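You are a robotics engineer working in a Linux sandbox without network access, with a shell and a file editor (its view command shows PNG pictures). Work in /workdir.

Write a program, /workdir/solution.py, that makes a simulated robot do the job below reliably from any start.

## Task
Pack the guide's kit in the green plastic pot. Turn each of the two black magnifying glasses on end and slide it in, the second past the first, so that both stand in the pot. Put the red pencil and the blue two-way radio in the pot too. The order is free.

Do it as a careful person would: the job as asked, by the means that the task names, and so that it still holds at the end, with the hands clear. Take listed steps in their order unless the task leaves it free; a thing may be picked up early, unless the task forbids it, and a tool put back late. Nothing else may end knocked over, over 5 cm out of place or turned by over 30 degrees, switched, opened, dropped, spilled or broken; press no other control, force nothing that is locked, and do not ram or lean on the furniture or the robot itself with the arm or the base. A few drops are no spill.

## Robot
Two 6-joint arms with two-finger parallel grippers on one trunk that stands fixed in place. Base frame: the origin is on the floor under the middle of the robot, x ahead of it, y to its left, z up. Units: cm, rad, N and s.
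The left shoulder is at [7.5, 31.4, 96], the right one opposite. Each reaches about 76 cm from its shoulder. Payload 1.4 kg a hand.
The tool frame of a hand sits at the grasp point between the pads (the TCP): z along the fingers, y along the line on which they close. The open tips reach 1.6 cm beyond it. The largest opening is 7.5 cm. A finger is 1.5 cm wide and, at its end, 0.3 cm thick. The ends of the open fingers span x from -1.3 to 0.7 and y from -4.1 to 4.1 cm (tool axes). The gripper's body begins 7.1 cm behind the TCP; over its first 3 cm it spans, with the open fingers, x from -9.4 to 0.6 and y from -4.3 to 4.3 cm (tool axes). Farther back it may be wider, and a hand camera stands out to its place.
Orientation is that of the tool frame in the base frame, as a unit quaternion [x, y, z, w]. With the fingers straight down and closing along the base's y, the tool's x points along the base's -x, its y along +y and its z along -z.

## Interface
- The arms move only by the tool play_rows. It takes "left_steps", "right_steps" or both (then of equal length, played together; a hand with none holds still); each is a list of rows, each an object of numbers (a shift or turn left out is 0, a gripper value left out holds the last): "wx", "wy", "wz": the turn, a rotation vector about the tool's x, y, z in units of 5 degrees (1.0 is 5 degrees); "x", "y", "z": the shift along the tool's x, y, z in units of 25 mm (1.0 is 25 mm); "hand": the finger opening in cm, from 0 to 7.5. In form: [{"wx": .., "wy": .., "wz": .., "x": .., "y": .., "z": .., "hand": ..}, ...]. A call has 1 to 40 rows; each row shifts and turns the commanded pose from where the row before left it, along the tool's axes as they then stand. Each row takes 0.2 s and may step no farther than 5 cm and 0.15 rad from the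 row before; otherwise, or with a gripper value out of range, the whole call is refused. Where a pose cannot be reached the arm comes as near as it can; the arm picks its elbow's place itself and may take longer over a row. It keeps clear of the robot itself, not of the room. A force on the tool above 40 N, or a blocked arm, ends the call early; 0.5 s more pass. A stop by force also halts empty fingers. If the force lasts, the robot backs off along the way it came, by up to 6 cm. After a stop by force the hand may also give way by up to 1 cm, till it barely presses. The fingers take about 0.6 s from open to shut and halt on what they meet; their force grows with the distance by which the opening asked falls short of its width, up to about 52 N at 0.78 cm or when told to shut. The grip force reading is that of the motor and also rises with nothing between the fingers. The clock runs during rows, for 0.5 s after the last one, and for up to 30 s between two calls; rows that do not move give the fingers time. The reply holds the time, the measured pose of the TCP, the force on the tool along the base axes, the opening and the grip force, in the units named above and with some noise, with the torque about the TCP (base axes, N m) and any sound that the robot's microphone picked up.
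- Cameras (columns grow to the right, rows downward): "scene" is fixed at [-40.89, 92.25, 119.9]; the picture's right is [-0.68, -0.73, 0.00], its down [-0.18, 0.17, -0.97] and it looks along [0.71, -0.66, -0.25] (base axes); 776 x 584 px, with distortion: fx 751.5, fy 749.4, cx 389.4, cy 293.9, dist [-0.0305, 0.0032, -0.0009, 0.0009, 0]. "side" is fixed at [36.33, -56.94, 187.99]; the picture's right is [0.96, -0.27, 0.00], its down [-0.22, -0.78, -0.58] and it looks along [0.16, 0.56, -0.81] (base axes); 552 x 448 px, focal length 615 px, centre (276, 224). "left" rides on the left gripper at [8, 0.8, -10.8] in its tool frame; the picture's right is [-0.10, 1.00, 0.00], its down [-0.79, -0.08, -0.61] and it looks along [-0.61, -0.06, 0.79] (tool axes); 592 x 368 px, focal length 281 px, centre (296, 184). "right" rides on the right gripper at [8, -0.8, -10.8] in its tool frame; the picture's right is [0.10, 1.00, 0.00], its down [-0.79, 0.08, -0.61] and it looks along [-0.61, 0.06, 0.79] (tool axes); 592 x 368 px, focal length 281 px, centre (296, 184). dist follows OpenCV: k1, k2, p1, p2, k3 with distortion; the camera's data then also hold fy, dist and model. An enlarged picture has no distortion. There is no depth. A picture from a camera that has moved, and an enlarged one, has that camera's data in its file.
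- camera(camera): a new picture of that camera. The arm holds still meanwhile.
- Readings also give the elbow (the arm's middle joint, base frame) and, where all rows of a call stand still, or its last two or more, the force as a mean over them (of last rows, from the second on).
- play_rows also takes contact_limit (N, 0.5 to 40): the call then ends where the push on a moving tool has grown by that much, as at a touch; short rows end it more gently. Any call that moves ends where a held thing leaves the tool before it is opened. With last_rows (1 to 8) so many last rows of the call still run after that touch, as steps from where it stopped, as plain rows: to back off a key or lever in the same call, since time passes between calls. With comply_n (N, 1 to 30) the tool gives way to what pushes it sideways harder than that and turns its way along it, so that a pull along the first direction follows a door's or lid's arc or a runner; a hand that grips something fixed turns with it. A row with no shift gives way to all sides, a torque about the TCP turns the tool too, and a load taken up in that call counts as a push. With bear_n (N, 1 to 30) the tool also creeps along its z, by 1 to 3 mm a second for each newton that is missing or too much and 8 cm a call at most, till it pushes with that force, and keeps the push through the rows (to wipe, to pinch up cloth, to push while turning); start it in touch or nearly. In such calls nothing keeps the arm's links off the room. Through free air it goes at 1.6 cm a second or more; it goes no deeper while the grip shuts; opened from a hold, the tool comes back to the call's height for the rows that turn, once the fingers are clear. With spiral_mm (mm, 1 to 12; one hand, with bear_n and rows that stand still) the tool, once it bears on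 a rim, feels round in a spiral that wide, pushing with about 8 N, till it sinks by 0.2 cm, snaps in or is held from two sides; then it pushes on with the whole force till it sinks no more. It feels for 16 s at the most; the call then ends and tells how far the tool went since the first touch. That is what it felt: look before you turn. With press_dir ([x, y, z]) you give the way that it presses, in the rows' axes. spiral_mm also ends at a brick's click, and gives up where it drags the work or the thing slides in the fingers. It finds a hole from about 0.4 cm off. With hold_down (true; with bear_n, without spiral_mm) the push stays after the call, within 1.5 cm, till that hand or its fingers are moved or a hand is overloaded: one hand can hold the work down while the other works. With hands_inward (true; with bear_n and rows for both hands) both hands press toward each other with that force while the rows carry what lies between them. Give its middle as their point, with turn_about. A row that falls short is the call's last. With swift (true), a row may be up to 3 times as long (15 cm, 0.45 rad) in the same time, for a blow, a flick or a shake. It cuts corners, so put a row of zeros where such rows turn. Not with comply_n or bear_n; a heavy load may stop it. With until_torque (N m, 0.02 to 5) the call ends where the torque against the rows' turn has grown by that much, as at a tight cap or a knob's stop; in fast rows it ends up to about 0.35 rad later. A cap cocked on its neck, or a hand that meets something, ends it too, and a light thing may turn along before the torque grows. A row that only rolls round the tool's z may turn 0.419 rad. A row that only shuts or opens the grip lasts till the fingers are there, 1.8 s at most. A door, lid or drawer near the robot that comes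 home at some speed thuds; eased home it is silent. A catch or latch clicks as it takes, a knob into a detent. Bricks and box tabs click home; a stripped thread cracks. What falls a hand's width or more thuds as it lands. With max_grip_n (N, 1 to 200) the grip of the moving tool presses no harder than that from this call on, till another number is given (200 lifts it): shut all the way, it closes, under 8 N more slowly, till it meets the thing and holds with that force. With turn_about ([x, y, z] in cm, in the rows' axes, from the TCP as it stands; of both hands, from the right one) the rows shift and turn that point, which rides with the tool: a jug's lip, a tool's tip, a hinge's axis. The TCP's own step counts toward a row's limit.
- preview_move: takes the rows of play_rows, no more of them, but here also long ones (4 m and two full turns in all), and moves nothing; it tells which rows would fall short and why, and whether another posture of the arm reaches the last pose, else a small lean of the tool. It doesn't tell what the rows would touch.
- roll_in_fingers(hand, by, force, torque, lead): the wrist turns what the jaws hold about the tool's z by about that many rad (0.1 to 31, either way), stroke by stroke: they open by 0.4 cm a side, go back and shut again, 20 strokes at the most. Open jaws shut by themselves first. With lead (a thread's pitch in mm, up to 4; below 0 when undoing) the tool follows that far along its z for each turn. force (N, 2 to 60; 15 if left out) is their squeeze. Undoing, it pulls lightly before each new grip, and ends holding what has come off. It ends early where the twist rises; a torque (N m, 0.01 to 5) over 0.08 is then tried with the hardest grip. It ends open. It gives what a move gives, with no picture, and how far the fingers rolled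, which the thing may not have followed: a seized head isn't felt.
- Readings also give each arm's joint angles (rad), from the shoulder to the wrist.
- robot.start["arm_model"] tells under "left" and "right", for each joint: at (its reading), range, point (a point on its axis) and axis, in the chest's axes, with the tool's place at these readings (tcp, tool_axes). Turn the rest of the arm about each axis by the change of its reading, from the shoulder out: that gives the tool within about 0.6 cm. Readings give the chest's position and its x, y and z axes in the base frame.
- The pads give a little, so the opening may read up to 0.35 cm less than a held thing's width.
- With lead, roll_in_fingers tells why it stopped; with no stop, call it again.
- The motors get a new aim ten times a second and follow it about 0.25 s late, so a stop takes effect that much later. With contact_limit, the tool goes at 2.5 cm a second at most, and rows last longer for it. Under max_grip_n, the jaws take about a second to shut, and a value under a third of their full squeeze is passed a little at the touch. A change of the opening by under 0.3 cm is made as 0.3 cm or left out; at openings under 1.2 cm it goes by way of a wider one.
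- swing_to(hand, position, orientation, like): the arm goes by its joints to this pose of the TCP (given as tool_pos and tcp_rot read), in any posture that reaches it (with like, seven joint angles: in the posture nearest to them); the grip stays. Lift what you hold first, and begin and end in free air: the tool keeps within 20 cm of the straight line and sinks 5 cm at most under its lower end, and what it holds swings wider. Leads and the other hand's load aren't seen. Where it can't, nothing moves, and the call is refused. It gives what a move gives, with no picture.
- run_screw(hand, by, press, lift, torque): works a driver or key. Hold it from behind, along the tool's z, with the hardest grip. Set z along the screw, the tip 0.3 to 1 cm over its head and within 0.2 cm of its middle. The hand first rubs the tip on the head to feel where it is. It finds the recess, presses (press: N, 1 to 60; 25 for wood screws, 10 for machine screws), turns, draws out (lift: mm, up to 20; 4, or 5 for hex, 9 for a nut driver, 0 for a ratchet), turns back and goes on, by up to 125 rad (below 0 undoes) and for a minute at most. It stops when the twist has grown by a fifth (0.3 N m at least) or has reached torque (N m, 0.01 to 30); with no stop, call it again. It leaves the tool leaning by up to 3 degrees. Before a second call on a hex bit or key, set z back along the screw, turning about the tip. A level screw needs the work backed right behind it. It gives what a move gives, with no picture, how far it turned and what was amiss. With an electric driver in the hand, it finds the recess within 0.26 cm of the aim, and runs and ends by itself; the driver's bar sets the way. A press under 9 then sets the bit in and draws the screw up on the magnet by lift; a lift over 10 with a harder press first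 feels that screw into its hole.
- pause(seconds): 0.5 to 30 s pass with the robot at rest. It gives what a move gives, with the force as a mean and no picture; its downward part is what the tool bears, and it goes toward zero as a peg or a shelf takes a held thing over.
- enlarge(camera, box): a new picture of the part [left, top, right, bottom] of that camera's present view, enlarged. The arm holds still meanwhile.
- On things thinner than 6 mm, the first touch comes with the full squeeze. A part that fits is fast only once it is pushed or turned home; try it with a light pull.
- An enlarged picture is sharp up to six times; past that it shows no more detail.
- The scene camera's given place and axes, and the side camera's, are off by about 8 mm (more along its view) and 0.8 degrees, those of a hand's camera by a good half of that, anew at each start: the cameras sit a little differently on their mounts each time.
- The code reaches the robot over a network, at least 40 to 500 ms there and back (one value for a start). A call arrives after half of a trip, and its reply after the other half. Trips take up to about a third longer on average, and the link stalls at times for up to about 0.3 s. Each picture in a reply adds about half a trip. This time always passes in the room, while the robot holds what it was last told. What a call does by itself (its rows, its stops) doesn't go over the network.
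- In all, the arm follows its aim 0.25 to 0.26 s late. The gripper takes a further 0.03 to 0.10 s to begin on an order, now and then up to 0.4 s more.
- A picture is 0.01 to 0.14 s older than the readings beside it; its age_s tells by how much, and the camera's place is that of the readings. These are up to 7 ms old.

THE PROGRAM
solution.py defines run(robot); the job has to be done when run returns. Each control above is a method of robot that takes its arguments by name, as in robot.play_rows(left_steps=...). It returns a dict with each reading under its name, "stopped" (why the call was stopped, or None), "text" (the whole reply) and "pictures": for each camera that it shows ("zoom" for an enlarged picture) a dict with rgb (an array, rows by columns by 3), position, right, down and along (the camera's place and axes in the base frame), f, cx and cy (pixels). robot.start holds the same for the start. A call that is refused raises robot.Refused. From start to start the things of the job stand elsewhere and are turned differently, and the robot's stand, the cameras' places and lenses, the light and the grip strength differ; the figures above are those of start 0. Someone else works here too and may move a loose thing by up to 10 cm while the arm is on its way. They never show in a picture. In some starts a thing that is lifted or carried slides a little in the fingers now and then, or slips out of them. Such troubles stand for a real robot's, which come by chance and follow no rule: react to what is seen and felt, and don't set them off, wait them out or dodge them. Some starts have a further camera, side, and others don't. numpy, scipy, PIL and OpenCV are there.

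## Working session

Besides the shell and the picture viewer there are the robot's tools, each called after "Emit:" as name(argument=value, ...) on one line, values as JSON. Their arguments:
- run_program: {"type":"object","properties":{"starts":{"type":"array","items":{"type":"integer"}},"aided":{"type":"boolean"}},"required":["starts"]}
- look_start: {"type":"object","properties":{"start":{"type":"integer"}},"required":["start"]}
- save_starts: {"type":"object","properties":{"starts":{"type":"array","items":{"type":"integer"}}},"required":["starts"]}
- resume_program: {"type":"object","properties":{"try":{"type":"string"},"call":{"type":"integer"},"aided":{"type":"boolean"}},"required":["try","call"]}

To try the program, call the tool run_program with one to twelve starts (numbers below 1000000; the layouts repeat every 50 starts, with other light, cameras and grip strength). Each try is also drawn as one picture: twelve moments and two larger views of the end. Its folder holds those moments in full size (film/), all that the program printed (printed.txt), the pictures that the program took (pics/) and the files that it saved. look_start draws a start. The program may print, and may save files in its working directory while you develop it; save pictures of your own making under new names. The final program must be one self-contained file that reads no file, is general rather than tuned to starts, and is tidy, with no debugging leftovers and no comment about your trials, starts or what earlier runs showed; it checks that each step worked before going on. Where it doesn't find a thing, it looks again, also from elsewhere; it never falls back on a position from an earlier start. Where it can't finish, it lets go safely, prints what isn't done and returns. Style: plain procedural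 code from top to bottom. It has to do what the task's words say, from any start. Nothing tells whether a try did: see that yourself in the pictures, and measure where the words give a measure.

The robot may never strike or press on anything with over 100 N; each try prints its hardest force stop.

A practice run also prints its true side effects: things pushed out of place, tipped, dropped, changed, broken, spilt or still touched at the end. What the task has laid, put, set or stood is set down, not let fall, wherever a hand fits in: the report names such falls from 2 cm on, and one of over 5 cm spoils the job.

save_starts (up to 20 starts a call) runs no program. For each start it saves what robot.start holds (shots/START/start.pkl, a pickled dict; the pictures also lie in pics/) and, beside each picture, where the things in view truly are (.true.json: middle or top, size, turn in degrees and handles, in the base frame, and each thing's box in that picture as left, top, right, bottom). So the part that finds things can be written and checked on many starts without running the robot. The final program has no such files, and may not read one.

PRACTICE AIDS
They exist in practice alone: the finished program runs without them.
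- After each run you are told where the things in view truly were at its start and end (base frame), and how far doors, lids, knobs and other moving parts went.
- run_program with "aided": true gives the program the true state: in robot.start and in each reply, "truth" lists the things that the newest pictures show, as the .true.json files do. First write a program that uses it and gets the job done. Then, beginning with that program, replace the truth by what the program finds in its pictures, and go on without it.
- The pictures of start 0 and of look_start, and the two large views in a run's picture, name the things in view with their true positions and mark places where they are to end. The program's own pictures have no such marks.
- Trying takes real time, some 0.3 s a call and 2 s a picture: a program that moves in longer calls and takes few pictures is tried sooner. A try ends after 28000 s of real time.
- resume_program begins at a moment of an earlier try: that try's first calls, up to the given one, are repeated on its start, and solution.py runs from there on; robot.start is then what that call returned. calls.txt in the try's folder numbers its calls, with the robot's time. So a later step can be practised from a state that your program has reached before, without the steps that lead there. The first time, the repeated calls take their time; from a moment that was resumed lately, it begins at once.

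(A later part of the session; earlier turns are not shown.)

```bash
cd /workdir && cat src/b_vision.py
```

```text
# ---------------------------------------------------------------- pictures

def spread_of(degrees, cm):
    return np.r_[np.broadcast_to(degrees, 3) * DEG, np.broadcast_to(cm, 3)]


EDGE_LOSS = 0.6  # pixels by which a colour ends short of a thing's outline
FINE = spread_of(3, 0.35)
LOOSE = spread_of(15, 3)
RESTING = spread_of([0.4, 0.4, 30], [6, 6, 0.08])
UNMOVED = spread_of([0.4, 0.4, 2], [0.25, 0.25, 0.08])
AS_SEEN = spread_of([5, 5, 20], [3, 3, 1.2])
IN_FINGERS = spread_of([2.5, 3, 1.2], [0.3, 0.12, 0.2])


def ramp(value, off, on):
    return np.clip((value - off) / (on - off), 0, 1)


def colour_maps(rgb):
    """For each colour that matters, how well each pixel shows it, from 0 to 1."""
    image = cv2.GaussianBlur(rgb.astype(np.float32), (0, 0), 0.7)
    red, blue = (np.log((image[..., c] + 6) / (image[..., 1] + 6)) for c in (0, 2))
    bright = image.max(2)
    bright /= max(np.percentile(bright, 75), 90)
    maps = {'green': ramp(red, 0.0, -0.28) * ramp(blue, -0.1, -0.33),
            'blue': ramp(blue - red, 0.15, 0.45),
            'red': ramp(red + blue, 0.15, 0.6) * ramp(red, 0.4, 0.65), 'bright': bright}
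    maps['wood'] = ramp(red - blue, 0.28, 0.6) * ramp(red, 0.05, 0.25)
    plain = (1 - maps['green']) * (1 - maps['blue'])
    maps['grey'] = ramp(bright, 0.85, 0.55) * plain * (1 - maps['wood'])
    maps['black'] = ramp(bright, 0.62, 0.32) * plain * ramp(red - blue, 0.8, 0.4)
    return maps


def picture_pose(picture):
    return frame(np.array([picture['right'], picture['down'], picture['along']]).T, picture['position'])


def make_view(picture, name, body, mount):
    """A picture together with its camera, which rides at mount on a body whose pose is uncertain."""
    rgb = picture['rgb']
    lens = np.array([[picture['f'], 0, picture['cx']], [0, picture.get('fy', picture['f']), picture['cy']], [0, 0, 1]])
    if picture.get('dist') is not None:
        rgb = cv2.undistort(rgb, lens, np.array(picture['dist'], float))
    return SimpleNamespace(name=name, body=body, mount=mount, focal=np.diag(lens)[:2], centre=lens[:2, 2] - 0.5,
                           size=np.array(rgb.shape[1::-1]), maps=colour_maps(rgb),
                           blocked=np.full(rgb.shape[:2], np.inf, np.float32))


def project(view, points):
    """Pixels and depths of points."""
    camera = view.body.pose @ view.mount
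    local = (points - camera[:3, 3]) @ camera[:3, :3]
    return local[..., :2] / np.maximum(local[..., 2:], 0.5) * view.focal + view.centre, local[..., 2]


def on_level(view, pixels, height):
    """The points at this height that the pixels show."""
    camera = view.body.pose @ view.mount
    rays = np.c_[(pixels - view.centre) / view.focal, np.ones(len(pixels))] @ camera[:3, :3].T
    return camera[:3, 3] + rays * ((height - camera[2, 3]) / np.minimum(rays[:, 2], -1e-3))[:, None]


def lookup(image, pixels):
    column = np.clip(pixels[..., 0] + 0.5, 0, image.shape[1] - 1).astype(int)
    return image[np.clip(pixels[..., 1] + 0.5, 0, image.shape[0] - 1).astype(int), column]


def visible(view, pixels, depth):
    inside = ((pixels > 2) & (pixels < view.size - 3)).all(-1)
    return inside & (depth > 3) & (depth < lookup(view.blocked, pixels))


def paint(view, clouds):
    """The mask of these convex parts."""
    mask = np.zeros(view.size[::-1], np.uint8)
    for cloud in clouds:
        hull = cv2.convexHull(np.clip(project(view, cloud)[0], -8000, 8000).astype(np.float32))
        cv2.fillConvexPoly(mask, np.round(hull * 8).astype(np.int32), 1, shift=3)
    return mask


def block(view, clouds, margin, ahead=0.0):
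    """Notes from which depth on the parts, grown by margin, hide what lies behind them."""
    for cloud in clouds:
        depth = project(view, cloud)[1]
        if depth.max() > 1:
            mask = cv2.distanceTransform(1 - paint(view, [cloud]), cv2.DIST_L2, 3)
            mask = mask <= margin * view.focal[0] / max(depth.mean(), 8)
            view.blocked[mask] = np.minimum(view.blocked[mask], depth.min() - ahead)


# ---------------------------------------------------------------- fitting shapes to pictures

def body_at(pose, spread):
    """A pose to be fitted, with what is expected of it and how far it may turn and shift from that."""
    return SimpleNamespace(pose=pose, expected=pose, spread=np.asarray(spread, float), holder=None)


def outline(view, parts, pose):
    """Points on the visible outline in the thing's frame, their outward normals in the picture and their colours."""
    points, normals, colours = [], [], []
    for colour, cloud in parts:
        pixels, depth = project(view, place(pose, cloud))
        corners = cv2.convexHull(pixels.astype(np.float32), returnPoints=False)[:, 0]
        following = np.roll(corners, -1)
        sides = pixels[following] - pixels[corners]
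        lengths = np.linalg.norm(sides, axis=1) + 1e-6
        ends = np.cumsum(lengths)
        spacing = max(0.35 * view.focal[0] / max(depth.mean(), 5), 1.5, ends[-1] / 200)
        along = np.arange(spacing / 2, ends[-1], spacing)
        side = np.searchsorted(ends, along)
        back = ((ends[side] - along) / lengths[side])[:, None]
        points.append(cloud[corners[side]] * back + cloud[following[side]] * (1 - back))
        normals.append(unit(sides[side][:, ::-1] * [1, -1]))
        colours += [colour] * len(side)
    points, normals, colours = np.vstack(points), np.vstack(normals), np.array(colours)
    pixels, depth = project(view, place(pose, points))
    inside = ((pixels > 0) & (pixels < view.size)).all(1)
    outer = (lookup(paint(view, [place(pose, cloud) for _, cloud in parts]), pixels + 1.8 * normals) == 0) | ~inside
    keep = outer & visible(view, pixels, depth)
    return points[keep], normals[keep], colours[keep], keep.sum() / max(outer.sum(), 1)


def find_edges(view, parts, pose, reach):
    """Looks along the outline's normals, up to reach cm, for where the thing's colour ends."""
    points, normals, colours, share = outline(view, parts, pose)
    if len(points) < 12:
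        return None
    pixels, depth = project(view, place(pose, points))
    scale = view.focal[0] / depth.mean()
    step = max(0.5, scale / 16)
    count = int(max(reach * scale, 1.6) / step) + 1
    offsets = np.arange(-count - 3, count + 4) * step
    probes = pixels[:, None] + offsets[:, None] * normals[:, None]
    profile = np.zeros(probes.shape[:2])
    for colour in set(colours):
        line = probes[colours == colour]
        profile[colours == colour] = map_coordinates(view.maps[colour], [line[..., 1], line[..., 0]], order=1,
                                                     mode='nearest')
    width = 2 * count + 1
    fall = sum(profile[:, 3 - k:3 - k + width] - profile[:, 3 + k:3 + k + width] for k in (1, 2, 3)) / 3
    offsets = offsets[3:-3]
    best = (fall * (1 - 0.5 * (offsets / offsets[-1]) ** 2)).argmax(1)
    strength = fall[np.arange(len(best)), best]
    weight = np.maximum(fall - 0.6 * strength[:, None], 0) * (np.abs(np.arange(width) - best[:, None]) <= 3) + 1e-9
    offset = weight @ offsets / weight.sum(1)
    good = (strength > 0.3) & (best > 0) & (best < width - 1)
    if good.sum() < 10:
        return None
    close = good & (np.abs(offset - np.median(offset[good])) < 0.7 + 0.08 * scale)
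    return SimpleNamespace(view=view, points=points[good], normals=normals[good], scale=scale, share=share,
                           edges=(pixels + offset[:, None] * normals)[good], quality=close.mean())


def misfit(sighting):
    """How far each outline point lies outside its edge, and the change of that with the thing and with the camera."""
    view, thing = sighting.view, sighting.body.pose
    camera = view.body.pose @ view.mount
    points = place(thing, sighting.points)
    pixels, depth = project(view, points)
    slope = sighting.normals * view.focal
    slope = np.c_[slope, -(sighting.normals * (pixels - view.centre)).sum(1)] / depth[:, None] @ camera[:3, :3].T
    by_thing = np.c_[np.cross(points - thing[:3, 3], slope), slope]
    by_camera = -np.c_[np.cross(points - view.body.pose[:3, 3], slope), slope]
    return ((pixels - sighting.edges) * sighting.normals).sum(1), by_thing, by_camera


def slippage(body):
    """How far a held body has left its place in the fingers, in units of IN_FINGERS, with the slopes of that."""
    tool, implied = body.holder.pose, body.pose @ inverse(body.in_hand)
    by_holder = -np.kron(np.eye(2), tool[:3, :3].T) / IN_FINGERS[:, None]
    lever = np.eye(6)
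    lever[3:, :3] = np.cross(np.eye(3), implied[:3, 3] - body.pose[:3, 3]).T
    return -by_holder @ difference(implied, tool), -by_holder @ lever, by_holder


def adjust(bodies, sightings, tolerances):
    """Moves the bodies till the outlines lie on their edges. Each sighting may have blurred edges of its own."""
    start = {id(body): 6 * i for i, body in enumerate(bodies)}
    size = 6 * len(bodies) + len(sightings)
    blur = np.zeros(len(sightings))
    for tolerance in tolerances:
        stiffness = np.concatenate([body.spread for body in bodies] + [[0.6 + 0.05 * s.scale for s in sightings]]) ** -2
        matrix = np.diag(stiffness)
        pull = stiffness * np.concatenate([difference(body.pose, body.expected) for body in bodies] + [blur])
        terms = []
        for body in bodies:
            if body.holder is not None:
                error, by_thing, by_holder = slippage(body)
                terms.append((error, by_thing, by_holder, body, body.holder, 1 / (1 + (error / 1.5) ** 2), None))
        for i, sighting in enumerate(sightings):
            error, by_thing, by_camera = misfit(sighting)
            error = error + blur[i] - EDGE_LOSS
            noise = 0.35 + 0.025 * sighting.scale
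            weight = min(1, 20 / len(error)) / noise ** 2 / (1 + (error / (noise + tolerance * sighting.scale)) ** 2)
            terms.append((error, by_thing, by_camera, sighting.body, sighting.view.body, weight, 6 * len(bodies) + i))
            sighting.error = np.median(np.abs(error)) / noise
        for error, by_first, by_second, first, second, weight, blurred in terms:
            slopes = np.zeros((len(error), size))
            if blurred is not None:
                slopes[:, blurred] = 1
            for body, slope in ((first, by_first), (second, by_second)):
                if id(body) in start:
                    slopes[:, start[id(body)]:start[id(body)] + 6] = slope
            matrix += slopes.T @ (slopes * weight[:, None])
            pull += slopes.T @ (weight * error)
        change = -np.linalg.solve(matrix, pull)
        blur += change[6 * len(bodies):]
        for i, body in enumerate(bodies):
            body.pose = nudge(body.pose, change[6 * i:6 * i + 6])


def trace(views, parts, guess, spread, reaches=(1.0, 0.6, 0.35, 0.25)):
    """Fits a shape to the pictures, starting near the answer. Gives the sightings that bear it out."""
    body = body_at(guess, spread)
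    sightings = []
    for reach in reaches:
        sightings = [s for s in (find_edges(view, parts, body.pose, reach) for view in views) if s is not None]
        for sighting in sightings:
            sighting.body = body
        adjust([body], sightings, (reach / 2, reach / 4, reach / 8))
    for sighting in sightings:
        error = misfit(sighting)[0]
        keep = np.abs(error - np.median(error)) < 1.0 + 0.12 * sighting.scale
        sighting.points, sighting.normals, sighting.edges = (
            sighting.points[keep], sighting.normals[keep], sighting.edges[keep])
    return [s for s in sightings if s.quality > 0.45 and s.share > 0.15 and len(s.points) >= 10]


def support(sightings):
    return sum(s.quality ** 2 * s.share for s in sightings)


def evidence(view, colour, depth):
    """A map of where a colour shows. Of black, only what is as thin as a handle counts."""
    scale = view.focal[0] / max(depth, 10)
    image = view.maps[colour]
    if colour == 'black':
        image = cv2.morphologyEx(image, cv2.MORPH_TOPHAT, np.ones((int(2.6 * scale) + 2,) * 2, np.uint8))
    return cv2.GaussianBlur(image, (0, 0), max(0.25 * scale, 0.5))


def likeness(views, shape, poses):
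    """For each pose, how well the pictures show the thing's colours at its inner points."""
    values = []
    for view in views:
        for colour, points in shape.inner:
            pixels, depth = project(view, place(poses, points))
            shown = lookup(evidence(view, colour, np.median(depth[:, 0])), pixels)
            values.append(np.where(visible(view, pixels, depth), shown, 0.25))
    return np.hstack(values).mean(1)


def best_fit(views, shape, poses, score, spread, tries):
    """Traces the likeliest few poses that differ and gives the sightings of the best."""
    marks = place(poses, shape.balls[::max(len(shape.balls) // 5, 1), :3])
    score, fits = score.copy(), [[]]
    while len(fits) <= tries and score.max(initial=0) > 0.26:
        best = score.argmax()
        fits.append(trace(views, shape.parts, poses[best], spread))
        score[np.linalg.norm(marks - marks[best], axis=2).max(1) < 1.3] = 0
    return max(fits, key=support)


def scatter(poses, pivot, spread, count):
    """Poses strewn about the given ones, turned about their point pivot."""
    change = np.random.default_rng(0).normal(size=(count, len(poses), 6)) * spread
    change[0] = 0
    return (nudge(poses @ shift(pivot), change) @ shift(-pivot)).reshape(-1, 4, 4)


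def fit_near(views, shape, guesses, pivot, strew, spread, count):
    """Finds a thing near one of the guessed poses, of which the first is the likeliest."""
    poses = scatter(np.array(guesses), pivot, strew, count)
    score = likeness(views, shape, poses)
    poses = scatter(poses[np.argsort(-score)[:count // 60]], shape.anchors.mean(0), np.minimum(strew, FINE), 20)
    away = np.linalg.norm(place(poses, shape.anchors) - place(guesses[0], shape.anchors), axis=2).mean(1)
    return best_fit(views, shape, poses, likeness(views, shape, poses) - 0.01 * away, spread, 2)


def resting_poses(view, shape, rests):
    """Poses on the counter that put the thing's colour where the picture has it."""
    depth = project(view, np.array([50, 5, COUNTER_Z]))[1]
    rows, columns = np.nonzero((evidence(view, shape.inner[0][0], depth) > 0.35) & np.isinf(view.blocked))
    turns = turn(Z, np.arange(0, 360, 360 if shape is SHAPES['pot'] else 7.5) * DEG)
    poses = []
    for rest in rests:
        for anchor in place(rest, shape.anchors):
            spots = on_level(view, np.c_[columns, rows], COUNTER_Z + anchor[2])
            spots = spots[(spots[:, 0] > 22) & (spots[:, 0] < 85) & (np.abs(spots[:, 1]) < 65)]
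            spots = np.unique(np.round(spots / 0.7), axis=0) * 0.7
            spots = spots[::len(spots) * len(rests) // 1200 + 1]
            spots[:, 2] = COUNTER_Z + anchor[2]
            poses.append((shift(spots)[:, None] @ turns @ shift(-anchor) @ rest).reshape(-1, 4, 4))
    return np.vstack(poses)
```

```bash
cd /workdir && cat src/c_world.py
```

```text
# ---------------------------------------------------------------- what the robot knows

MOST_ERROR = spread_of(8, 2)


def read_pose(reply, hand):
    return frame(Rotation.from_quat(reply[hand + '_tcp_rot']).as_matrix(), reply[hand + '_tool_pos'])


def tool_pose(world, hand):
    """Where the tool truly is: its reading, put right by what the pictures showed."""
    return read_pose(world.now, hand) @ world.error[hand]


def opening(world, hand):
    return world.now[hand + '_grip_width']


def in_state(world, state):
    """The things that are on the 'counter', 'held' or 'packed'."""
    return [thing for thing in world.things if thing.state == state]


def new_world(robot):
    start = robot.start
    world = SimpleNamespace(robot=robot, now=start, shoulder={}, aim={}, error={}, mount={}, fixed={}, room=None,
                            lane=None, failures={hand: [] for hand in HANDS})
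    for hand in HANDS:
        points = np.array(start['arm_model'][hand]['point']) + start['chest position']
        world.shoulder[hand] = np.array([points[0, 0], points[0, 1], points[1, 2]])
        world.aim[hand] = read_pose(start, hand)
        world.error[hand] = np.eye(4)
        world.mount[hand] = inverse(world.aim[hand]) @ picture_pose(start['pictures'][hand])
    for name, picture in start['pictures'].items():
        if name not in HANDS:
            world.fixed[name] = SimpleNamespace(picture=picture, pose=picture_pose(picture), spread=spread_of(0.6, 0.7))
    names = {'pot': 'pot', 'first glass': 'glass', 'second glass': 'glass', 'pencil': 'pencil', 'radio': 'radio'}
    world.things = [SimpleNamespace(name=name, kind=kind, shape=SHAPES[kind], pose=None, state='counter', hand=None,
                                    sightings=[]) for name, kind in names.items()]
    world.pot = world.things[0]
    return world


def robot_parts(world, hand):
    links = link_frames(world.shoulder[hand], joints_for(world.shoulder[hand], read_pose(world.now, hand)))
    clouds = [place(link, part) for link, parts in zip(links, link_parts()) for part in parts]
    return clouds, [place(tool_pose(world, hand), part) for part in hand_parts(opening(world, hand))]


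def view_from(world, name, picture):
    if name in HANDS:
        body = body_at(tool_pose(world, name), spread_of(2.5, 0.6))
        view = make_view(picture, name, body, world.mount[name])
        view.read = read_pose(world.now, name)
    else:
        view = make_view(picture, name, body_at(world.fixed[name].pose, world.fixed[name].spread), np.eye(4))
    for hand in HANDS:
        links, parts = robot_parts(world, hand)
        if hand == name:
            block(view, parts[:-3], 0.25 if world.room else 1.0)
        else:
            block(view, links + parts, 1.2 if name in HANDS else 0.6)
    return view


def take_view(world, name, focus=None):
    """A new picture; a fixed camera's is enlarged to the points in focus. Gives None if these are out of its sight."""
    if name in HANDS or focus is None:
        return view_from(world, name, world.robot.camera(camera=name)['pictures'][name])
    picture = world.fixed[name].picture
    local = place(inverse(world.fixed[name].pose), focus)
    pixels = local[:, :2] / local[:, 2:] * picture['f'] + [picture['cx'], picture['cy']]
    size = picture['rgb'].shape[1::-1]
    low, high = np.clip(pixels.min(0), 0, size).astype(int), np.clip(pixels.max(0), 0, size).astype(int)
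    if (high - low).min() < 40:
        return None
    reply = world.robot.enlarge(camera=name, box=[*low.tolist(), *high.tolist()])
    return view_from(world, name, reply['pictures']['zoom'])


def rest_of(shape, pose):
    flipped = [rest @ turn(Z, np.pi) for rest in shape.rests if len(shape.rests) == 1]
    return max(shape.rests + flipped, key=lambda rest: rest[2, :3] @ pose[2, :3])


def settled(shape, pose, rest=None):
    """The nearest pose in which the thing rests on the counter."""
    rest = rest_of(shape, pose) if rest is None else rest
    axis = 0 if upright(rest) else 2
    level = turn(Z, np.arctan2(*pose[1::-1, axis]) - np.arctan2(*rest[1::-1, axis])) @ rest
    middle = shape.balls[:, :3].mean(0, keepdims=True)
    offset = (place(pose, middle) - place(level, middle))[0]
    return shift([offset[0], offset[1], COUNTER_Z]) @ level


def balls_of(thing, pose=None):
    return np.c_[place(thing.pose if pose is None else pose, thing.shape.balls[:, :3]), thing.shape.balls[:, 3]]


def middle_of(thing, pose=None):
    return balls_of(thing, pose)[:, :3].mean(0)


def expected_share(views, shape, pose):
    return sum(outline(view, shape.parts, pose)[3] for view in views)


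def sightings_near(views, shape, pose, doubt):
    """Looks in each picture by itself for a thing near its resting pose, since the cameras' poses are in doubt."""
    found = []
    for view in views:
        if expected_share([view], shape, pose) > 0.1:
            wide = max(doubt, 2.2 * (view.name in HANDS))
            found += fit_near([view], shape, [pose], shape.hub, spread_of([0, 0, 4], [wide, wide, 0]), AS_SEEN, 1200)
    return found


def search_counter(thing, views):
    """Finds a thing anywhere on the counter, by choice near where it last was, and gives its sightings."""
    shape, best, best_merit = thing.shape, [], 0.3
    for rests, lead in [(rests, view) for rests in (shape.rests[:1], shape.rests[1:]) if rests for view in views]:
        poses = resting_poses(lead, shape, rests)
        if not len(poses):
            continue
        score = likeness([lead], shape, poses)
        if thing.pose is not None:
            score -= 0.003 * np.linalg.norm(place(poses, shape.hub[None])[:, 0] - middle_of(thing), axis=1)
        likely = np.argsort(-score)[:3000]
        poses, score = poses[likely], score[likely]
        found = best_fit([lead], shape, poses, score + (likeness(views, shape, poses) - 0.25) * (score > 0.26), AS_SEEN, 3)
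        if support(found) < 0.3:
            continue
        pose = settled(shape, found[0].body.pose)
        found += sightings_near([view for view in views if view is not lead], shape, pose, 2.5)
        expected = expected_share(views, shape, pose)
        merit = support(found) - 0.25 * expected
        if merit > best_merit:
            best, best_merit = found, merit
        if best_merit > max(0.25 * expected, 0.55):
            break
    return best


def tied(sightings, body):
    for sighting in sightings:
        sighting.body = body
    return sightings


def cameras_of(views):
    return list({id(view.body): view.body for view in views}.values())


def hide_behind(view, thing, pose):
    """Notes what a thing hides in a picture, so that the same pixels are not taken for another."""
    clouds = [place(pose, cloud) for _, cloud in thing.shape.parts]
    if thing.kind == 'pot':
        depth = project(view, clouds[1])[1]
        mouth = paint(view, [place(pose, disc(POT_RADIUS - 0.5, POT_HEIGHT, corners=24))]) > 0
        limit = np.where(mouth, depth.max() + 12, depth.min())
        view.blocked = np.where(paint(view, clouds) > 0, np.minimum(view.blocked, limit), view.blocked)
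    else:
        block(view, clouds, 0.15, 3.0 if thing.kind == 'glass' else 0.0)


def find_in_place(thing, views, bodies, sightings):
    """Gives the sightings of a thing that is still where it was, or nearly."""
    body = body_at(settled(thing.shape, thing.pose), UNMOVED)
    found = tied(sightings_near(views, thing.shape, body.pose, 0.5), body)
    before = [other.pose for other in bodies]
    adjust(bodies + [body], sightings + found, (20, 5, 2, 1, 0.4, 0.2, 0.1))
    found = [sighting for sighting in found if sighting.error < 2.5]
    strained = np.linalg.norm(difference(body.pose @ shift(thing.shape.hub), body.expected @ shift(thing.shape.hub))[3:])
    if strained > 1.2 or support(found) < 0.3 * expected_share(views, thing.shape, body.pose):
        for other, pose in zip(bodies, before):
            other.pose = pose
        return []
    return found


def find_anywhere(thing, views, bodies, sightings):
    """Gives the sightings of a thing wherever on the counter it is."""
    shape, found = thing.shape, search_counter(thing, views)
    if not found:
        return []
    body = body_at(settled(shape, found[0].body.pose), RESTING)
    adjust(bodies + [body], sightings + tied(found, body), (20, 5, 2, 1, 0.4, 0.2))
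    hub = shift(place(body.pose, shape.hub[None])[0])
    poses = hub @ turn(Z, np.arange(1 if thing.kind == 'pot' else 120) * 3 * DEG) @ inverse(hub) @ body.pose
    again = best_fit(views, shape, poses, likeness(views, shape, poses) + 0.2, RESTING, 2)
    if support(again) > 0.9 * support(found):
        found, body.pose = again, again[0].body.pose
        body.expected = settled(shape, body.pose)
    return tied(found, body)


def find_in_hand(world, thing, views):
    """Gives the sightings of a held thing, which may have swung or rolled in the fingers."""
    own = next(view for view in views if view.name == thing.hand)
    shape, pivot, expected = thing.shape, inverse(thing.in_hand)[:3, 3], own.body.pose @ thing.in_hand
    swung = own.body.pose @ turn(Y, np.array([-30, -15, 15, 30]) * DEG) @ thing.in_hand
    rolled = expected @ shift(pivot) @ turn(Z, np.array([-20, 20]) * DEG) @ shift(-pivot)
    strew = spread_of([6, 6, 1 if thing.kind == 'pencil' else 6], 0.7)
    found = fit_near([view for view in views if view is not own], shape, [expected, expected, *swung, *rolled], pivot,
                     strew, spread_of(4, 1), 3000)
    body = body_at(found[0].body.pose if found else expected, LOOSE)
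    body.holder, body.in_hand = own.body, thing.in_hand
    found += fit_near([own], shape, [expected, body.pose], pivot, strew / 2, spread_of(3, 0.8), 1500)
    return tied(found, body)


def find_in_pot(world, thing, views):
    """Gives the sightings of a thing that has been put in the pot and may have toppled there."""
    shape = thing.shape
    poses = np.concatenate([scatter(thing.pose[None], shape.hub, spread_of([13, 13, 8], 1.2) * size, count)
                            for size, count in ((0.25, 3000), (1, 25000))])
    lowest = (place(poses, shape.balls[:, :3])[..., 2] - shape.balls[:, 3]).min(1)
    poses = shift(np.outer(COUNTER_Z + POT_FLOOR - lowest, Z)) @ poses
    through = overlap(world.pot, shape, poses)
    poses = poses[through < max(through.min(), 0) + 0.7]
    away = np.linalg.norm(place(poses, shape.anchors) - place(thing.pose, shape.anchors), axis=2).mean(1)
    score = likeness(views, shape, poses) + 0.1 - 0.01 * away
    return best_fit(views, shape, poses, score, spread_of(5, [0.6, 0.6, 0.3]), 3)


def overlap(pot, shape, poses):
    """How far the thing reaches through the pot's wall at each pose."""
    centres = place(poses, shape.balls[:, :3]) - pot.pose[:3, 3]
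    out = np.linalg.norm(centres[..., :2], axis=-1) + shape.balls[:, 3] - inner_radius(centres[..., 2])
    return np.where(centres[..., 2] < POT_HEIGHT, out, -np.inf).max(-1)


def inner_radius(height):
    return 4.6 + 0.122 * height


def locate(world, views, sought):
    """Finds the things and fits them and the cameras to all pictures at once.

    Each is looked for where it last was. Those that are sought and aren't there are looked for all over the counter.
    """
    sightings, bodies = [], cameras_of(views)

    def note(thing, found):
        thing.sightings = found
        if found:
            bodies.append(found[0].body)
            sightings.extend(found)
            adjust(bodies, sightings, (5, 1, 0.4, 0.2, 0.1) if thing.state == 'held' else (0.4, 0.2, 0.1))
            move_to(world, thing, found[0].body.pose)
            for view in views:
                hide_behind(view, thing, thing.pose)

    for thing in in_state(world, 'counter'):
        note(thing, [] if thing.pose is None else find_in_place(thing, views, bodies, sightings))
        if thing is world.pot and not thing.sightings:
            note(thing, find_anywhere(thing, views, bodies, sightings))
    for thing in in_state(world, 'held'):
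        note(thing, find_in_hand(world, thing, views))
    for thing in in_state(world, 'packed'):
        note(thing, find_in_pot(world, thing, views))
    for thing in sought:
        if thing is not world.pot and not thing.sightings:
            found = find_anywhere(thing, views, bodies, sightings)
            if thing.state == 'counter' or support(found) > 1.2:
                thing.state = 'counter'
                note(thing, found)
    adjust(bodies, [s for s in sightings if s.error < 2.5], (0.1, 0.05))
    for view in views:
        if view.name in HANDS:
            error = difference(inverse(view.read) @ view.body.pose, np.eye(4))
            world.error[view.name] = nudge(np.eye(4), np.clip(error, -MOST_ERROR, MOST_ERROR))
    for thing in world.things:
        thing.sightings = [s for s in thing.sightings if s.error < 2.5]
        if thing.sightings:
            thing.pose = thing.sightings[0].body.pose
    for thing in in_state(world, 'held'):
        if thing.sightings:
            thing.in_hand = inverse(tool_pose(world, thing.hand)) @ thing.pose
        thing.pose = tool_pose(world, thing.hand) @ thing.in_hand
    #D dev_look(world, views)


def move_to(world, thing, pose):
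    """Notes a thing's new pose; what is packed goes with the pot."""
    if thing is world.pot:
        for other in in_state(world, 'packed'):
            other.pose = shift((pose[:3, 3] - thing.pose[:3, 3]) * [1, 1, 0]) @ other.pose
    thing.pose = pose


def look(world, at_pot=False, doubted=()):
    """Takes pictures with all cameras, the fixed ones enlarged to the counter or to the pot.

    The doubted things are looked for on the counter even if they should be in the pot.
    """
    #D dev_state(world, ('look', at_pot))
    if at_pot:
        focus = box([-12, 12], [-12, 12], [-1, 33]) + world.pot.pose[:3, 3]
    else:
        focus = box([world.room.front - 2, world.room.wall], [-42, 55], [COUNTER_Z, COUNTER_Z + 22])
    views = [take_view(world, name, focus) for name in (*world.fixed, *HANDS)]
    sought = [] if at_pot else in_state(world, 'counter') + [thing for thing in doubted if thing.state == 'packed']
    locate(world, [view for view in views if view is not None], sought)


def calibrate_mount(world, hand, pictures):
    """Finds where the hand's camera sits on its mount, from the outline of the open fingers in its pictures."""
    views = [make_view(picture, hand, body_at(np.eye(4), FINE), world.mount[hand]) for picture in pictures]
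    parts = [('grey', part) for part in finger_parts(opening(world, hand))[:-2]]
    for view in views:
        view.blocked[int(0.75 * view.size[1]):] = 0
    along = world.mount[hand][:3, 2]
    fits = [trace(views, parts, shift(depth * along), spread_of(0.1, 1.0), (1.4, 0.8, 0.4, 0.2)) for depth in (-1, 0, 1)]
    best = max(fits, key=support)
    if best:
        world.mount[hand] = inverse(best[0].body.pose) @ world.mount[hand]


def map_room(world, views):
    """Maps the bare counter, the wall behind it, and what else stands there, from the hands' pictures."""
    xs, ys = np.arange(20.0, 100), np.arange(-65.0, 85)
    cells = box(xs, ys, [COUNTER_Z]).reshape(len(xs), len(ys), 3)
    seen, wood = np.zeros((2,) + cells.shape[:2])
    for view in views:
        block(view, [place(t.pose, cloud) for t in world.things if t.pose is not None for _, cloud in t.shape.parts], 0.8)
        pixels, depth = project(view, cells)
        shown = visible(view, pixels, depth) & (lookup(view.blocked, pixels) == np.inf)
        seen += shown
        wood += shown & (lookup(view.maps['wood'], pixels) > 0.5)
    bare, other = (seen > 0) & (wood >= 0.4 * seen), (seen > 0) & (wood < 0.4 * seen)
    work = (bare.sum(0) > 12) & (np.abs(ys) < 45)
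    back = np.flatnonzero(bare[:, work].sum(1) > 0.4 * np.maximum((seen > 0)[:, work].sum(1), 10))[-1]
    front = max(back - int(COUNTER_DEPTH) + 1, 0)
    end = np.flatnonzero(bare[front:back].sum(0) > 12)[0]
    counter = np.zeros_like(bare)
    counter[front + 1:back + 1, end + 1:] = True
    other[back + 1:] = True
    other[:front + 2] = other[:, :end + 4] = False
    tall = cv2.morphologyEx(other.astype(np.uint8), cv2.MORPH_OPEN, np.ones((13, 13), np.uint8)) > 0
    low = cv2.morphologyEx((other & ~tall).astype(np.uint8), cv2.MORPH_OPEN, np.ones((3, 3), np.uint8)) > 0
    tall[back:] = low[back - 2:] = False
    shell = tall & (cv2.erode(tall.astype(np.uint8), np.ones((3, 3), np.uint8)) == 0)
    points = [cells[shell] + z * Z for z in np.arange(0, 48, 1.5)] + [cells[low] + z * Z for z in (1, 2.5, 4)]
    free = (counter & ~tall & ~low).astype(np.uint8)
    world.room = SimpleNamespace(wall=xs[back] + 0.8, front=xs[front], points=np.vstack(points), corner=cells[0, 0, :2],
                                 inset=cv2.distanceTransform(free, cv2.DIST_L2, 3))


def inset(world, points):
    """How far within the free part of the counter these points lie, seen from above."""
    return lookup(world.room.inset, (points[..., :2] - world.room.corner)[..., ::-1])
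```

```bash
cd /workdir && cat src/d_plan.py src/d_plan2.py
```

```text
# ---------------------------------------------------------------- clearance and paths

def pointing(bearing, dip):
    """A tool orientation: the fingers point along the bearing, dip below the level, and close on a level line."""
    return turn(Z, bearing) @ turn(Y, np.pi / 2 + np.asarray(dip))


def hand_balls(gap):
    balls = [beads([-2, 0, -12.1], [6.5, 0, -12.1], 0.8, 5), [[8.8, 0, -12.1, 1.9]],
             beads([-4.3, 0, -10], [-4.3, 0, -18], 3.1, 4)]
    balls += [beads([-1.0, y, -7.4], [-7.2, y, -7.4], 1.9, 3) for y in (-2.7, 0, 2.7)]
    for z, back, inner, outer in FINGER_CUTS:
        radius = max((outer - inner) / 2, 0.2)
        for y in (gap + inner + outer) / 2 * np.array([-1, 1]):
            balls.append(beads([0.7 - radius, y, z], [back + radius, y, z], radius, int((0.7 - back) / 1.6) + 2))
    return np.vstack(balls)


def arm_balls(shoulder, tools, gap):
    """The centres of the balls that make up an arm and its hand at these tool poses, and their radii."""
    _, fore, link, _ = link_frames(shoulder, joints_for(shoulder, tools))
    groups = [(tools, hand_balls(gap)), (fore, beads(0 * Z, FOREARM * Z, 4.0, 6)),
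              (link, np.array([[0, 0, 2.5, 3.6], [-3.5, 0, 7.4, 3.3], [-6.3, 0, 7.4, 3.3]]))]
    return (np.concatenate([place(pose, balls[:, :3]) for pose, balls in groups], -2),
            np.concatenate([balls[:, 3] for _, balls in groups]))


def obstacles(world, without=None):
    """What has to be kept clear of: balls, with a search tree over their centres."""
    groups = [np.c_[world.room.points, np.full(len(world.room.points), 1.0)]]
    groups += [balls_of(t) for t in world.things if t.pose is not None and t is not without and t.state != 'held']
    return [ball_tree(np.vstack(groups))]


def ball_tree(balls):
    return cKDTree(balls[:, :3]), np.r_[balls[:, 3], 0]


def arm_obstacle(world, hand, tools, margin):
    centres, radii = arm_balls(world.shoulder[hand], np.asarray(tools), opening(world, hand))
    return [ball_tree(np.c_[centres.reshape(-1, 3), np.tile(np.maximum(radii, 1.5) + margin, len(tools))])]


def gaps(world, around, centres, radii):
    """For each ball, the room between it and the obstacles, the wall and the robot's own stand."""
    room = np.minimum(world.room.wall - centres[..., 0], np.maximum(centres[..., 0] - 14, centres[..., 2] - 93))
    for tree, sizes in around:
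        distance, nearest = tree.query(centres, distance_upper_bound=10)
        room = np.minimum(room, distance - sizes[nearest])
    return room - radii


def clearance(world, around, hand, tools, gap):
    """The least room round the arm at each tool pose, allowing for the doubt in the tool's orientation."""
    centres, radii = arm_balls(world.shoulder[hand], tools, gap)
    lever = np.linalg.norm(centres - tools[..., None, :3, 3], axis=-1)
    above = np.where(lever > 5.5, centres[..., 2] - radii - COUNTER_Z, np.inf)
    return (np.minimum(gaps(world, around, centres, radii), above) - 0.04 * np.minimum(lever, 20)).min(-1)


def load_clearance(world, around, shape, poses):
    centres = place(poses, shape.balls[:, :3])
    above = centres[..., 2] - shape.balls[:, 3] - COUNTER_Z
    return np.minimum(gaps(world, around, centres, shape.balls[:, 3]), above).min(-1)


def risk(world, around, hand, tools, gap):
    """For each sequence of tool poses, a cost that grows near the joints' ends, obstacles and what failed before."""
    slack = joint_room(joints_for(world.shoulder[hand], tools)).min(-1)
    room = np.full(slack.shape, -1.0)
    usable = slack > 0.08
    if usable.any():
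        room[usable] = clearance(world, around, hand, tools[usable], gap).min(-1)
    cost = 0.1 / np.clip(slack, 0.05, 0.35) + 0.5 / np.clip(room, 0.15, 2.0) + 12 * np.maximum(0.15 - room, 0)
    for failed in world.failures[hand]:
        cost += np.exp(-(((tools[..., 0, :3, :] - failed[:3]) * [4, 4, 4, 0.4]) ** 2).sum((-1, -2)))
    return np.where(room > -0.7, cost, np.inf)


def other_hand(hand):
    return HANDS[hand == 'left']


def held_by(world, hand):
    return next((thing for thing in in_state(world, 'held') if thing.hand == hand), None)


def plan_path(world, hand, goal, around):
    """A clear path of tool poses to the goal, as low and direct as may be, with the load kept over the counter."""
    shoulder, load, gap = world.shoulder[hand], held_by(world, hand), opening(world, hand)
    start = tool_pose(world, hand)
    ends = np.array([start, goal])
    first, last = joints_for(shoulder, ends)
    share = np.linspace(0, 1, 33)[:, None]
    timings = np.array([share, ramp(share, 0, 0.65), ramp(share, 0.35, 1)])
    turns = link_frames(shoulder, first + (last - first) * timings)[3]
    turns[:, 0], turns[:, -1] = start, goal
    up, back, side, timing = combinations([0, 3, 6, 10, 15, 21], [0, 4, 9, 16], [0, -8, 8], [0, 1, 2])
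    out = unit((start[:3, 3] + goal[:3, 3] - 2 * shoulder) * [1, 1, 0])
    detour = up[:, None] * Z - back[:, None] * out + side[:, None] * np.cross(Z, out)
    line = start[:3, 3] + (goal[:3, 3] - start[:3, 3]) * ramp(share, 0.08, 0.92)
    paths = frame(turns[timing, :, :3, :3], line + detour[:, None] * ramp(np.abs(share - 0.5), 0.5, 0.25))
    joints = joints_for(shoulder, paths @ inverse(world.error[hand]))
    cost = up + 0.7 * back + 0.6 * np.abs(side) + (timing > 0)
    if load is not None:
        middles = place(paths @ load.in_hand, load.shape.balls[:, :3].mean(0, keepdims=True))[:, :, 0]
        cost = cost + 3 * np.maximum(world.room.front + 7 - middles[..., 0].min(1), 0)
    smooth = np.abs(np.diff(joints, axis=1)).max((1, 2)) < 0.45
    usable = smooth & (joint_room(joints).min(1) > min(0.8 * joint_room(joints[0, [0, -1]]).min() - 0.005, 0.08))
    best, best_lack = None, np.inf
    for path in paths[usable][np.argsort(cost[usable])]:
        room = clearance(world, around, hand, path, gap)
        if load is not None:
            room = np.minimum(room, load_clearance(world, around, load.shape, path @ load.in_hand) - 1.0)
        wanted = np.minimum(np.minimum(room[0] + 10 * share[:, 0], room[-1] + 10 * share[::-1, 0]) - 0.3, 3.0)
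        lack = (wanted - room).max()
        if lack <= 0:
            return path
        if lack < best_lack and (room > np.minimum(wanted, 0.3) - 0.3).all():
            best, best_lack = path, lack
    return best



# ---------------------------------------------------------------- choosing grips and places

HOVER = 4.5
TRANSFER_COST = 2.0


def hold_on(thing, rest):
    """How a thing is taken as it rests: the points, best first, its width there and the opening to come with.

    Each is taken by its rod, except for a fallen radio, which would swing round its antenna.
    """
    if thing.kind == 'glass':
        points, width, gap = np.outer([15.0, 16.3, 12.0], Z), 1.2, 3.2
    elif thing.kind == 'pencil':
        points, width, gap = np.outer([11.5, 7.0], Z), 0.8, 3.2
    elif upright(rest):
        points, width, gap = np.outer([15.2, 16.6], Z) + 1.5 * X, 1.0, 5.0
    else:
        points, width, gap = np.outer([8.0, 6.0], Z), 5.7 if abs(rest[2, 1]) > 0.7 else 3.3, 7.5
    return SimpleNamespace(points=points, width=width, gap=gap, rod=width < 2)


def grips_for(thing, rest):
    """Tool poses in the thing's frame that take it as it rests, and a cost for each."""
    hold = hold_on(thing, rest)
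    if upright(rest):
        point, bearing, dip, flip = combinations(range(len(hold.points)), np.arange(0, 360, 15) * DEG,
                                                 np.arange(0, 91, 10) * DEG, [0, 1])
        cost = 0.3 * flip + 0.4 * np.abs(dip - 35 * DEG)
    else:
        point, tilt, dip, flip = combinations(range(len(hold.points)), np.arange(-24, 25, 6) * DEG if hold.rod else [0],
                                              np.arange(-42, 43, 6) * DEG, [0, 1])
        bearing = np.arctan2(-rest[2, 1], -rest[2, 0]) + tilt
        cost = 7 * tilt ** 2 + 0.3 * (dip - (0 if hold.rod else 30 * DEG)) ** 2
    grips = shift(hold.points[point]) @ pointing(bearing, dip) @ turn(Z, flip * np.pi)
    tools = rest @ grips
    tips = np.vstack(finger_parts(hold.width + 0.3))
    spare = place(tools, tips)[..., 2].min(1) / np.maximum(-tools[:, 2, 2], 1e-3)
    return grips @ shift(np.minimum(spare, -0.2)[:, None] * Z), cost + 0.15 * point


def standoff(tools):
    """The poses from which the open hand closes in on these, and to which it draws back."""
    return shift(1.0 * Z) @ tools @ shift(-HOVER * Z)


def ends_of(thing):
    """The frames that the thing may be given: the pencil may go in with either end first."""
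    if thing.kind == 'pencil':
        return [thing.pose, thing.pose @ shift(2 * thing.shape.hub) @ turn(Y, np.pi)]
    return [thing.pose]


def berths_for(world, around, thing):
    """Ways into the pot: the thing's poses, from the pot's foot, above the rim, in it, on the floor and leaning.

    The pot is filled along a lane that runs away from an arm. The glasses stand across the lane and lean to its far
    end, the radio stands at its near end, and the pencil goes beside the radio.
    """
    first = world.lane is None or not in_state(world, 'packed')
    if first:
        ways = world.pot.pose[:3, 3] - np.array([world.shoulder[hand] for hand in HANDS])
        offset, lanes = combinations(np.arange(-20, 21, 10) * DEG, np.arctan2(ways[:, 1], ways[:, 0]))
        lanes, cost = lanes + offset, 2 * offset ** 2
    else:
        offset = np.arange(-10, 11, 10) * DEG
        lanes, cost = world.lane + offset, 12 * offset ** 2
    rolls, sides, floor, lean = np.array([-90, 90]) * DEG, [0.0], POT_FLOOR, 0.0
    if thing.kind == 'glass':
        entry, foot, lean = (0.0, 1.0, 10 * DEG) if first else (-1.2, -0.1, 10 * DEG)
    elif thing.kind == 'radio':
        entry, foot = -2.2, -2.1
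    else:
        entry, foot, sides, rolls, floor = -1.6, -1.6, [-4.0, 4.0], np.arange(0, 360, 15) * DEG, 1.6
    lane, side, roll = combinations(range(len(lanes)), sides, rolls)
    steps = [(entry, POT_HEIGHT + 3.5, 0), (entry, POT_HEIGHT - 4, 0), (foot, floor, 0), (foot, floor, lean)]
    berths = np.stack([turn(Z, lanes[lane]) @ shift(np.outer(side, Y) + [along, 0, height]) @ turn(Y, angle)
                       @ turn(Z, roll) for along, height, angle in steps], 1)
    centres = place(in_pot(world, berths[:, 1:3]), thing.shape.balls[:, :3])
    squeeze = np.maximum(-gaps(world, around, centres, thing.shape.balls[:, 3]).min(-1), 0).mean(-1)
    return berths, cost[lane] + 0.8 * squeeze, lanes[lane]


def in_pot(world, poses):
    return shift(world.pot.pose[:3, 3]) @ poses


def entry_costs(world, around, berths, grips, width):
    """For each hand, grip and berth: the risk of putting the thing in so and drawing back."""
    lowered = berths[None, :, 2] @ grips[:, None]
    usable = (lowered[..., 2, 0] < 0.2) & (lowered[..., 2, 3] > POT_HEIGHT)
    grip, berth = np.nonzero(usable)
    tools = in_pot(world, berths[berth][:, [0, 2, 3]]) @ grips[grip][:, None]
    tools = np.concatenate([tools, standoff(tools[:, -1:])], 1)
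    costs = np.full((2,) + usable.shape, np.inf)
    for i, hand in enumerate(HANDS):
        costs[i][usable] = risk(world, around, hand, tools, width + 1.2)
    return costs


def reach_costs(world, around, poses, grips, gap):
    """For each hand, pose of the thing and grip: the risk of taking it up or putting it down so."""
    tools = poses[:, None] @ grips
    tools = np.stack([tools, shift(HOVER * Z) @ tools, standoff(tools)], 2)
    return np.array([risk(world, around, hand, tools, gap) for hand in HANDS])


def free_spots(world, around, thing, rest):
    """Poses in which the thing could be put down, well within the counter and away from all else."""
    shape = thing.shape
    x, y, yaw = combinations(np.arange(world.room.front + 7, world.room.wall - 6, 5), np.arange(-32, 40, 6),
                             np.arange(0, 360, 30) * DEG)
    middle = place(rest, shape.balls[:, :3]).mean(0) * [1, 1, 0]
    poses = shift(np.c_[x, y, np.full(len(x), COUNTER_Z)]) @ turn(Z, yaw) @ shift(-middle) @ rest
    centres = place(poses, shape.balls[:, :3])
    room = np.minimum(gaps(world, around, centres, shape.balls[:, 3]).min(1), inset(world, centres).min(1) - 1)
    cost = 2.5 / np.clip(room, 0.1, 6) + 0.01 * np.linalg.norm(centres.mean(1) - middle_of(thing), axis=1)
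    best = np.argsort(cost)[:np.clip((room > 1.8).sum(), 10, 400)]
    return poses[best], cost[best]


def onward_plan(world, thing):
    """The best hand and grip for the thing, or the ones that it has, and the best way on.

    That leads straight into the pot, or to a spot on the counter from which one or two more grips get it there.
    """
    around = obstacles(world, thing)
    rests = [thing.rest] if thing.hold.rod else [thing.shape.rests[0], thing.rest]
    grips, costs = zip(*(grips_for(thing, rest) for rest in rests))
    grips, taking = np.concatenate(grips), np.where(block_diag(*map(np.ones_like, costs)), block_diag(*costs), np.inf)
    if thing.state == 'held':
        grips, taking = np.concatenate([grips, [inverse(thing.in_hand)]]), np.c_[taking, [np.inf] * len(rests)]
        first = np.full((2, len(grips)), np.inf)
        first[HANDS.index(thing.hand), -1] = 0
    else:
        lies = settled(thing.shape, thing.pose, thing.rest)
        first = reach_costs(world, around, lies[None], grips, thing.hold.gap)[:, 0] + taking[-1]
    berths, berth_cost, lanes = berths_for(world, around, thing)
    entry = entry_costs(world, around, berths, grips, hold_on(thing, rests[0]).width) + berth_cost
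    total = first[..., None] + entry
    h, g, b = np.unravel_index(total.argmin(), total.shape)
    plan = SimpleNamespace(cost=total[h, g, b], hand=HANDS[h], grip=grips[g], berth=berths[b], lane=lanes[b], spot=None)
    if plan.cost < first.min() + entry.min() + TRANSFER_COST:
        return plan
    entry = entry.min(2)
    ranked = [np.argsort(c)[:min(np.isfinite(c).sum(), 14)] for c in (*first, *(entry + taking[0]), *taking)]
    useful = np.unique(np.concatenate(ranked))
    spots, spot_cost = zip(*(free_spots(world, around, thing, rest) for rest in rests))
    taking = np.repeat(taking[:, useful], [len(some) for some in spots], 0)
    spots, spot_cost, onward = np.concatenate(spots), np.concatenate(spot_cost), entry[:, useful]
    reach = reach_costs(world, around, spots, grips[useful], thing.hold.gap)
    for _ in range(2):
        worth = spot_cost + TRANSFER_COST + (reach + taking + onward[:, None]).min((0, 2))
        onward = np.minimum(onward, (reach + worth[:, None]).min(1))
    total = first[:, None, useful] + reach + worth[:, None]
    h, p, g = np.unravel_index(total.argmin(), total.shape)
    if total[h, p, g] < plan.cost:
        plan = SimpleNamespace(cost=total[h, p, g], hand=HANDS[h], grip=grips[useful[g]], berth=None, spot=spots[p])
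    return plan


def give_frame(thing, pose):
    thing.pose, thing.rest = pose, rest_of(thing.shape, pose)
    thing.hold = hold_on(thing, thing.rest)


def plan_fetch(world, thing):
    """The best plan for a thing on the counter. The thing is given the frame that the plan is for."""
    plans = []
    for pose in ends_of(thing):
        give_frame(thing, pose)
        plans.append((onward_plan(world, thing), pose))
    plan, pose = min(plans, key=lambda p: p[0].cost)
    give_frame(thing, pose)
    return plan
```

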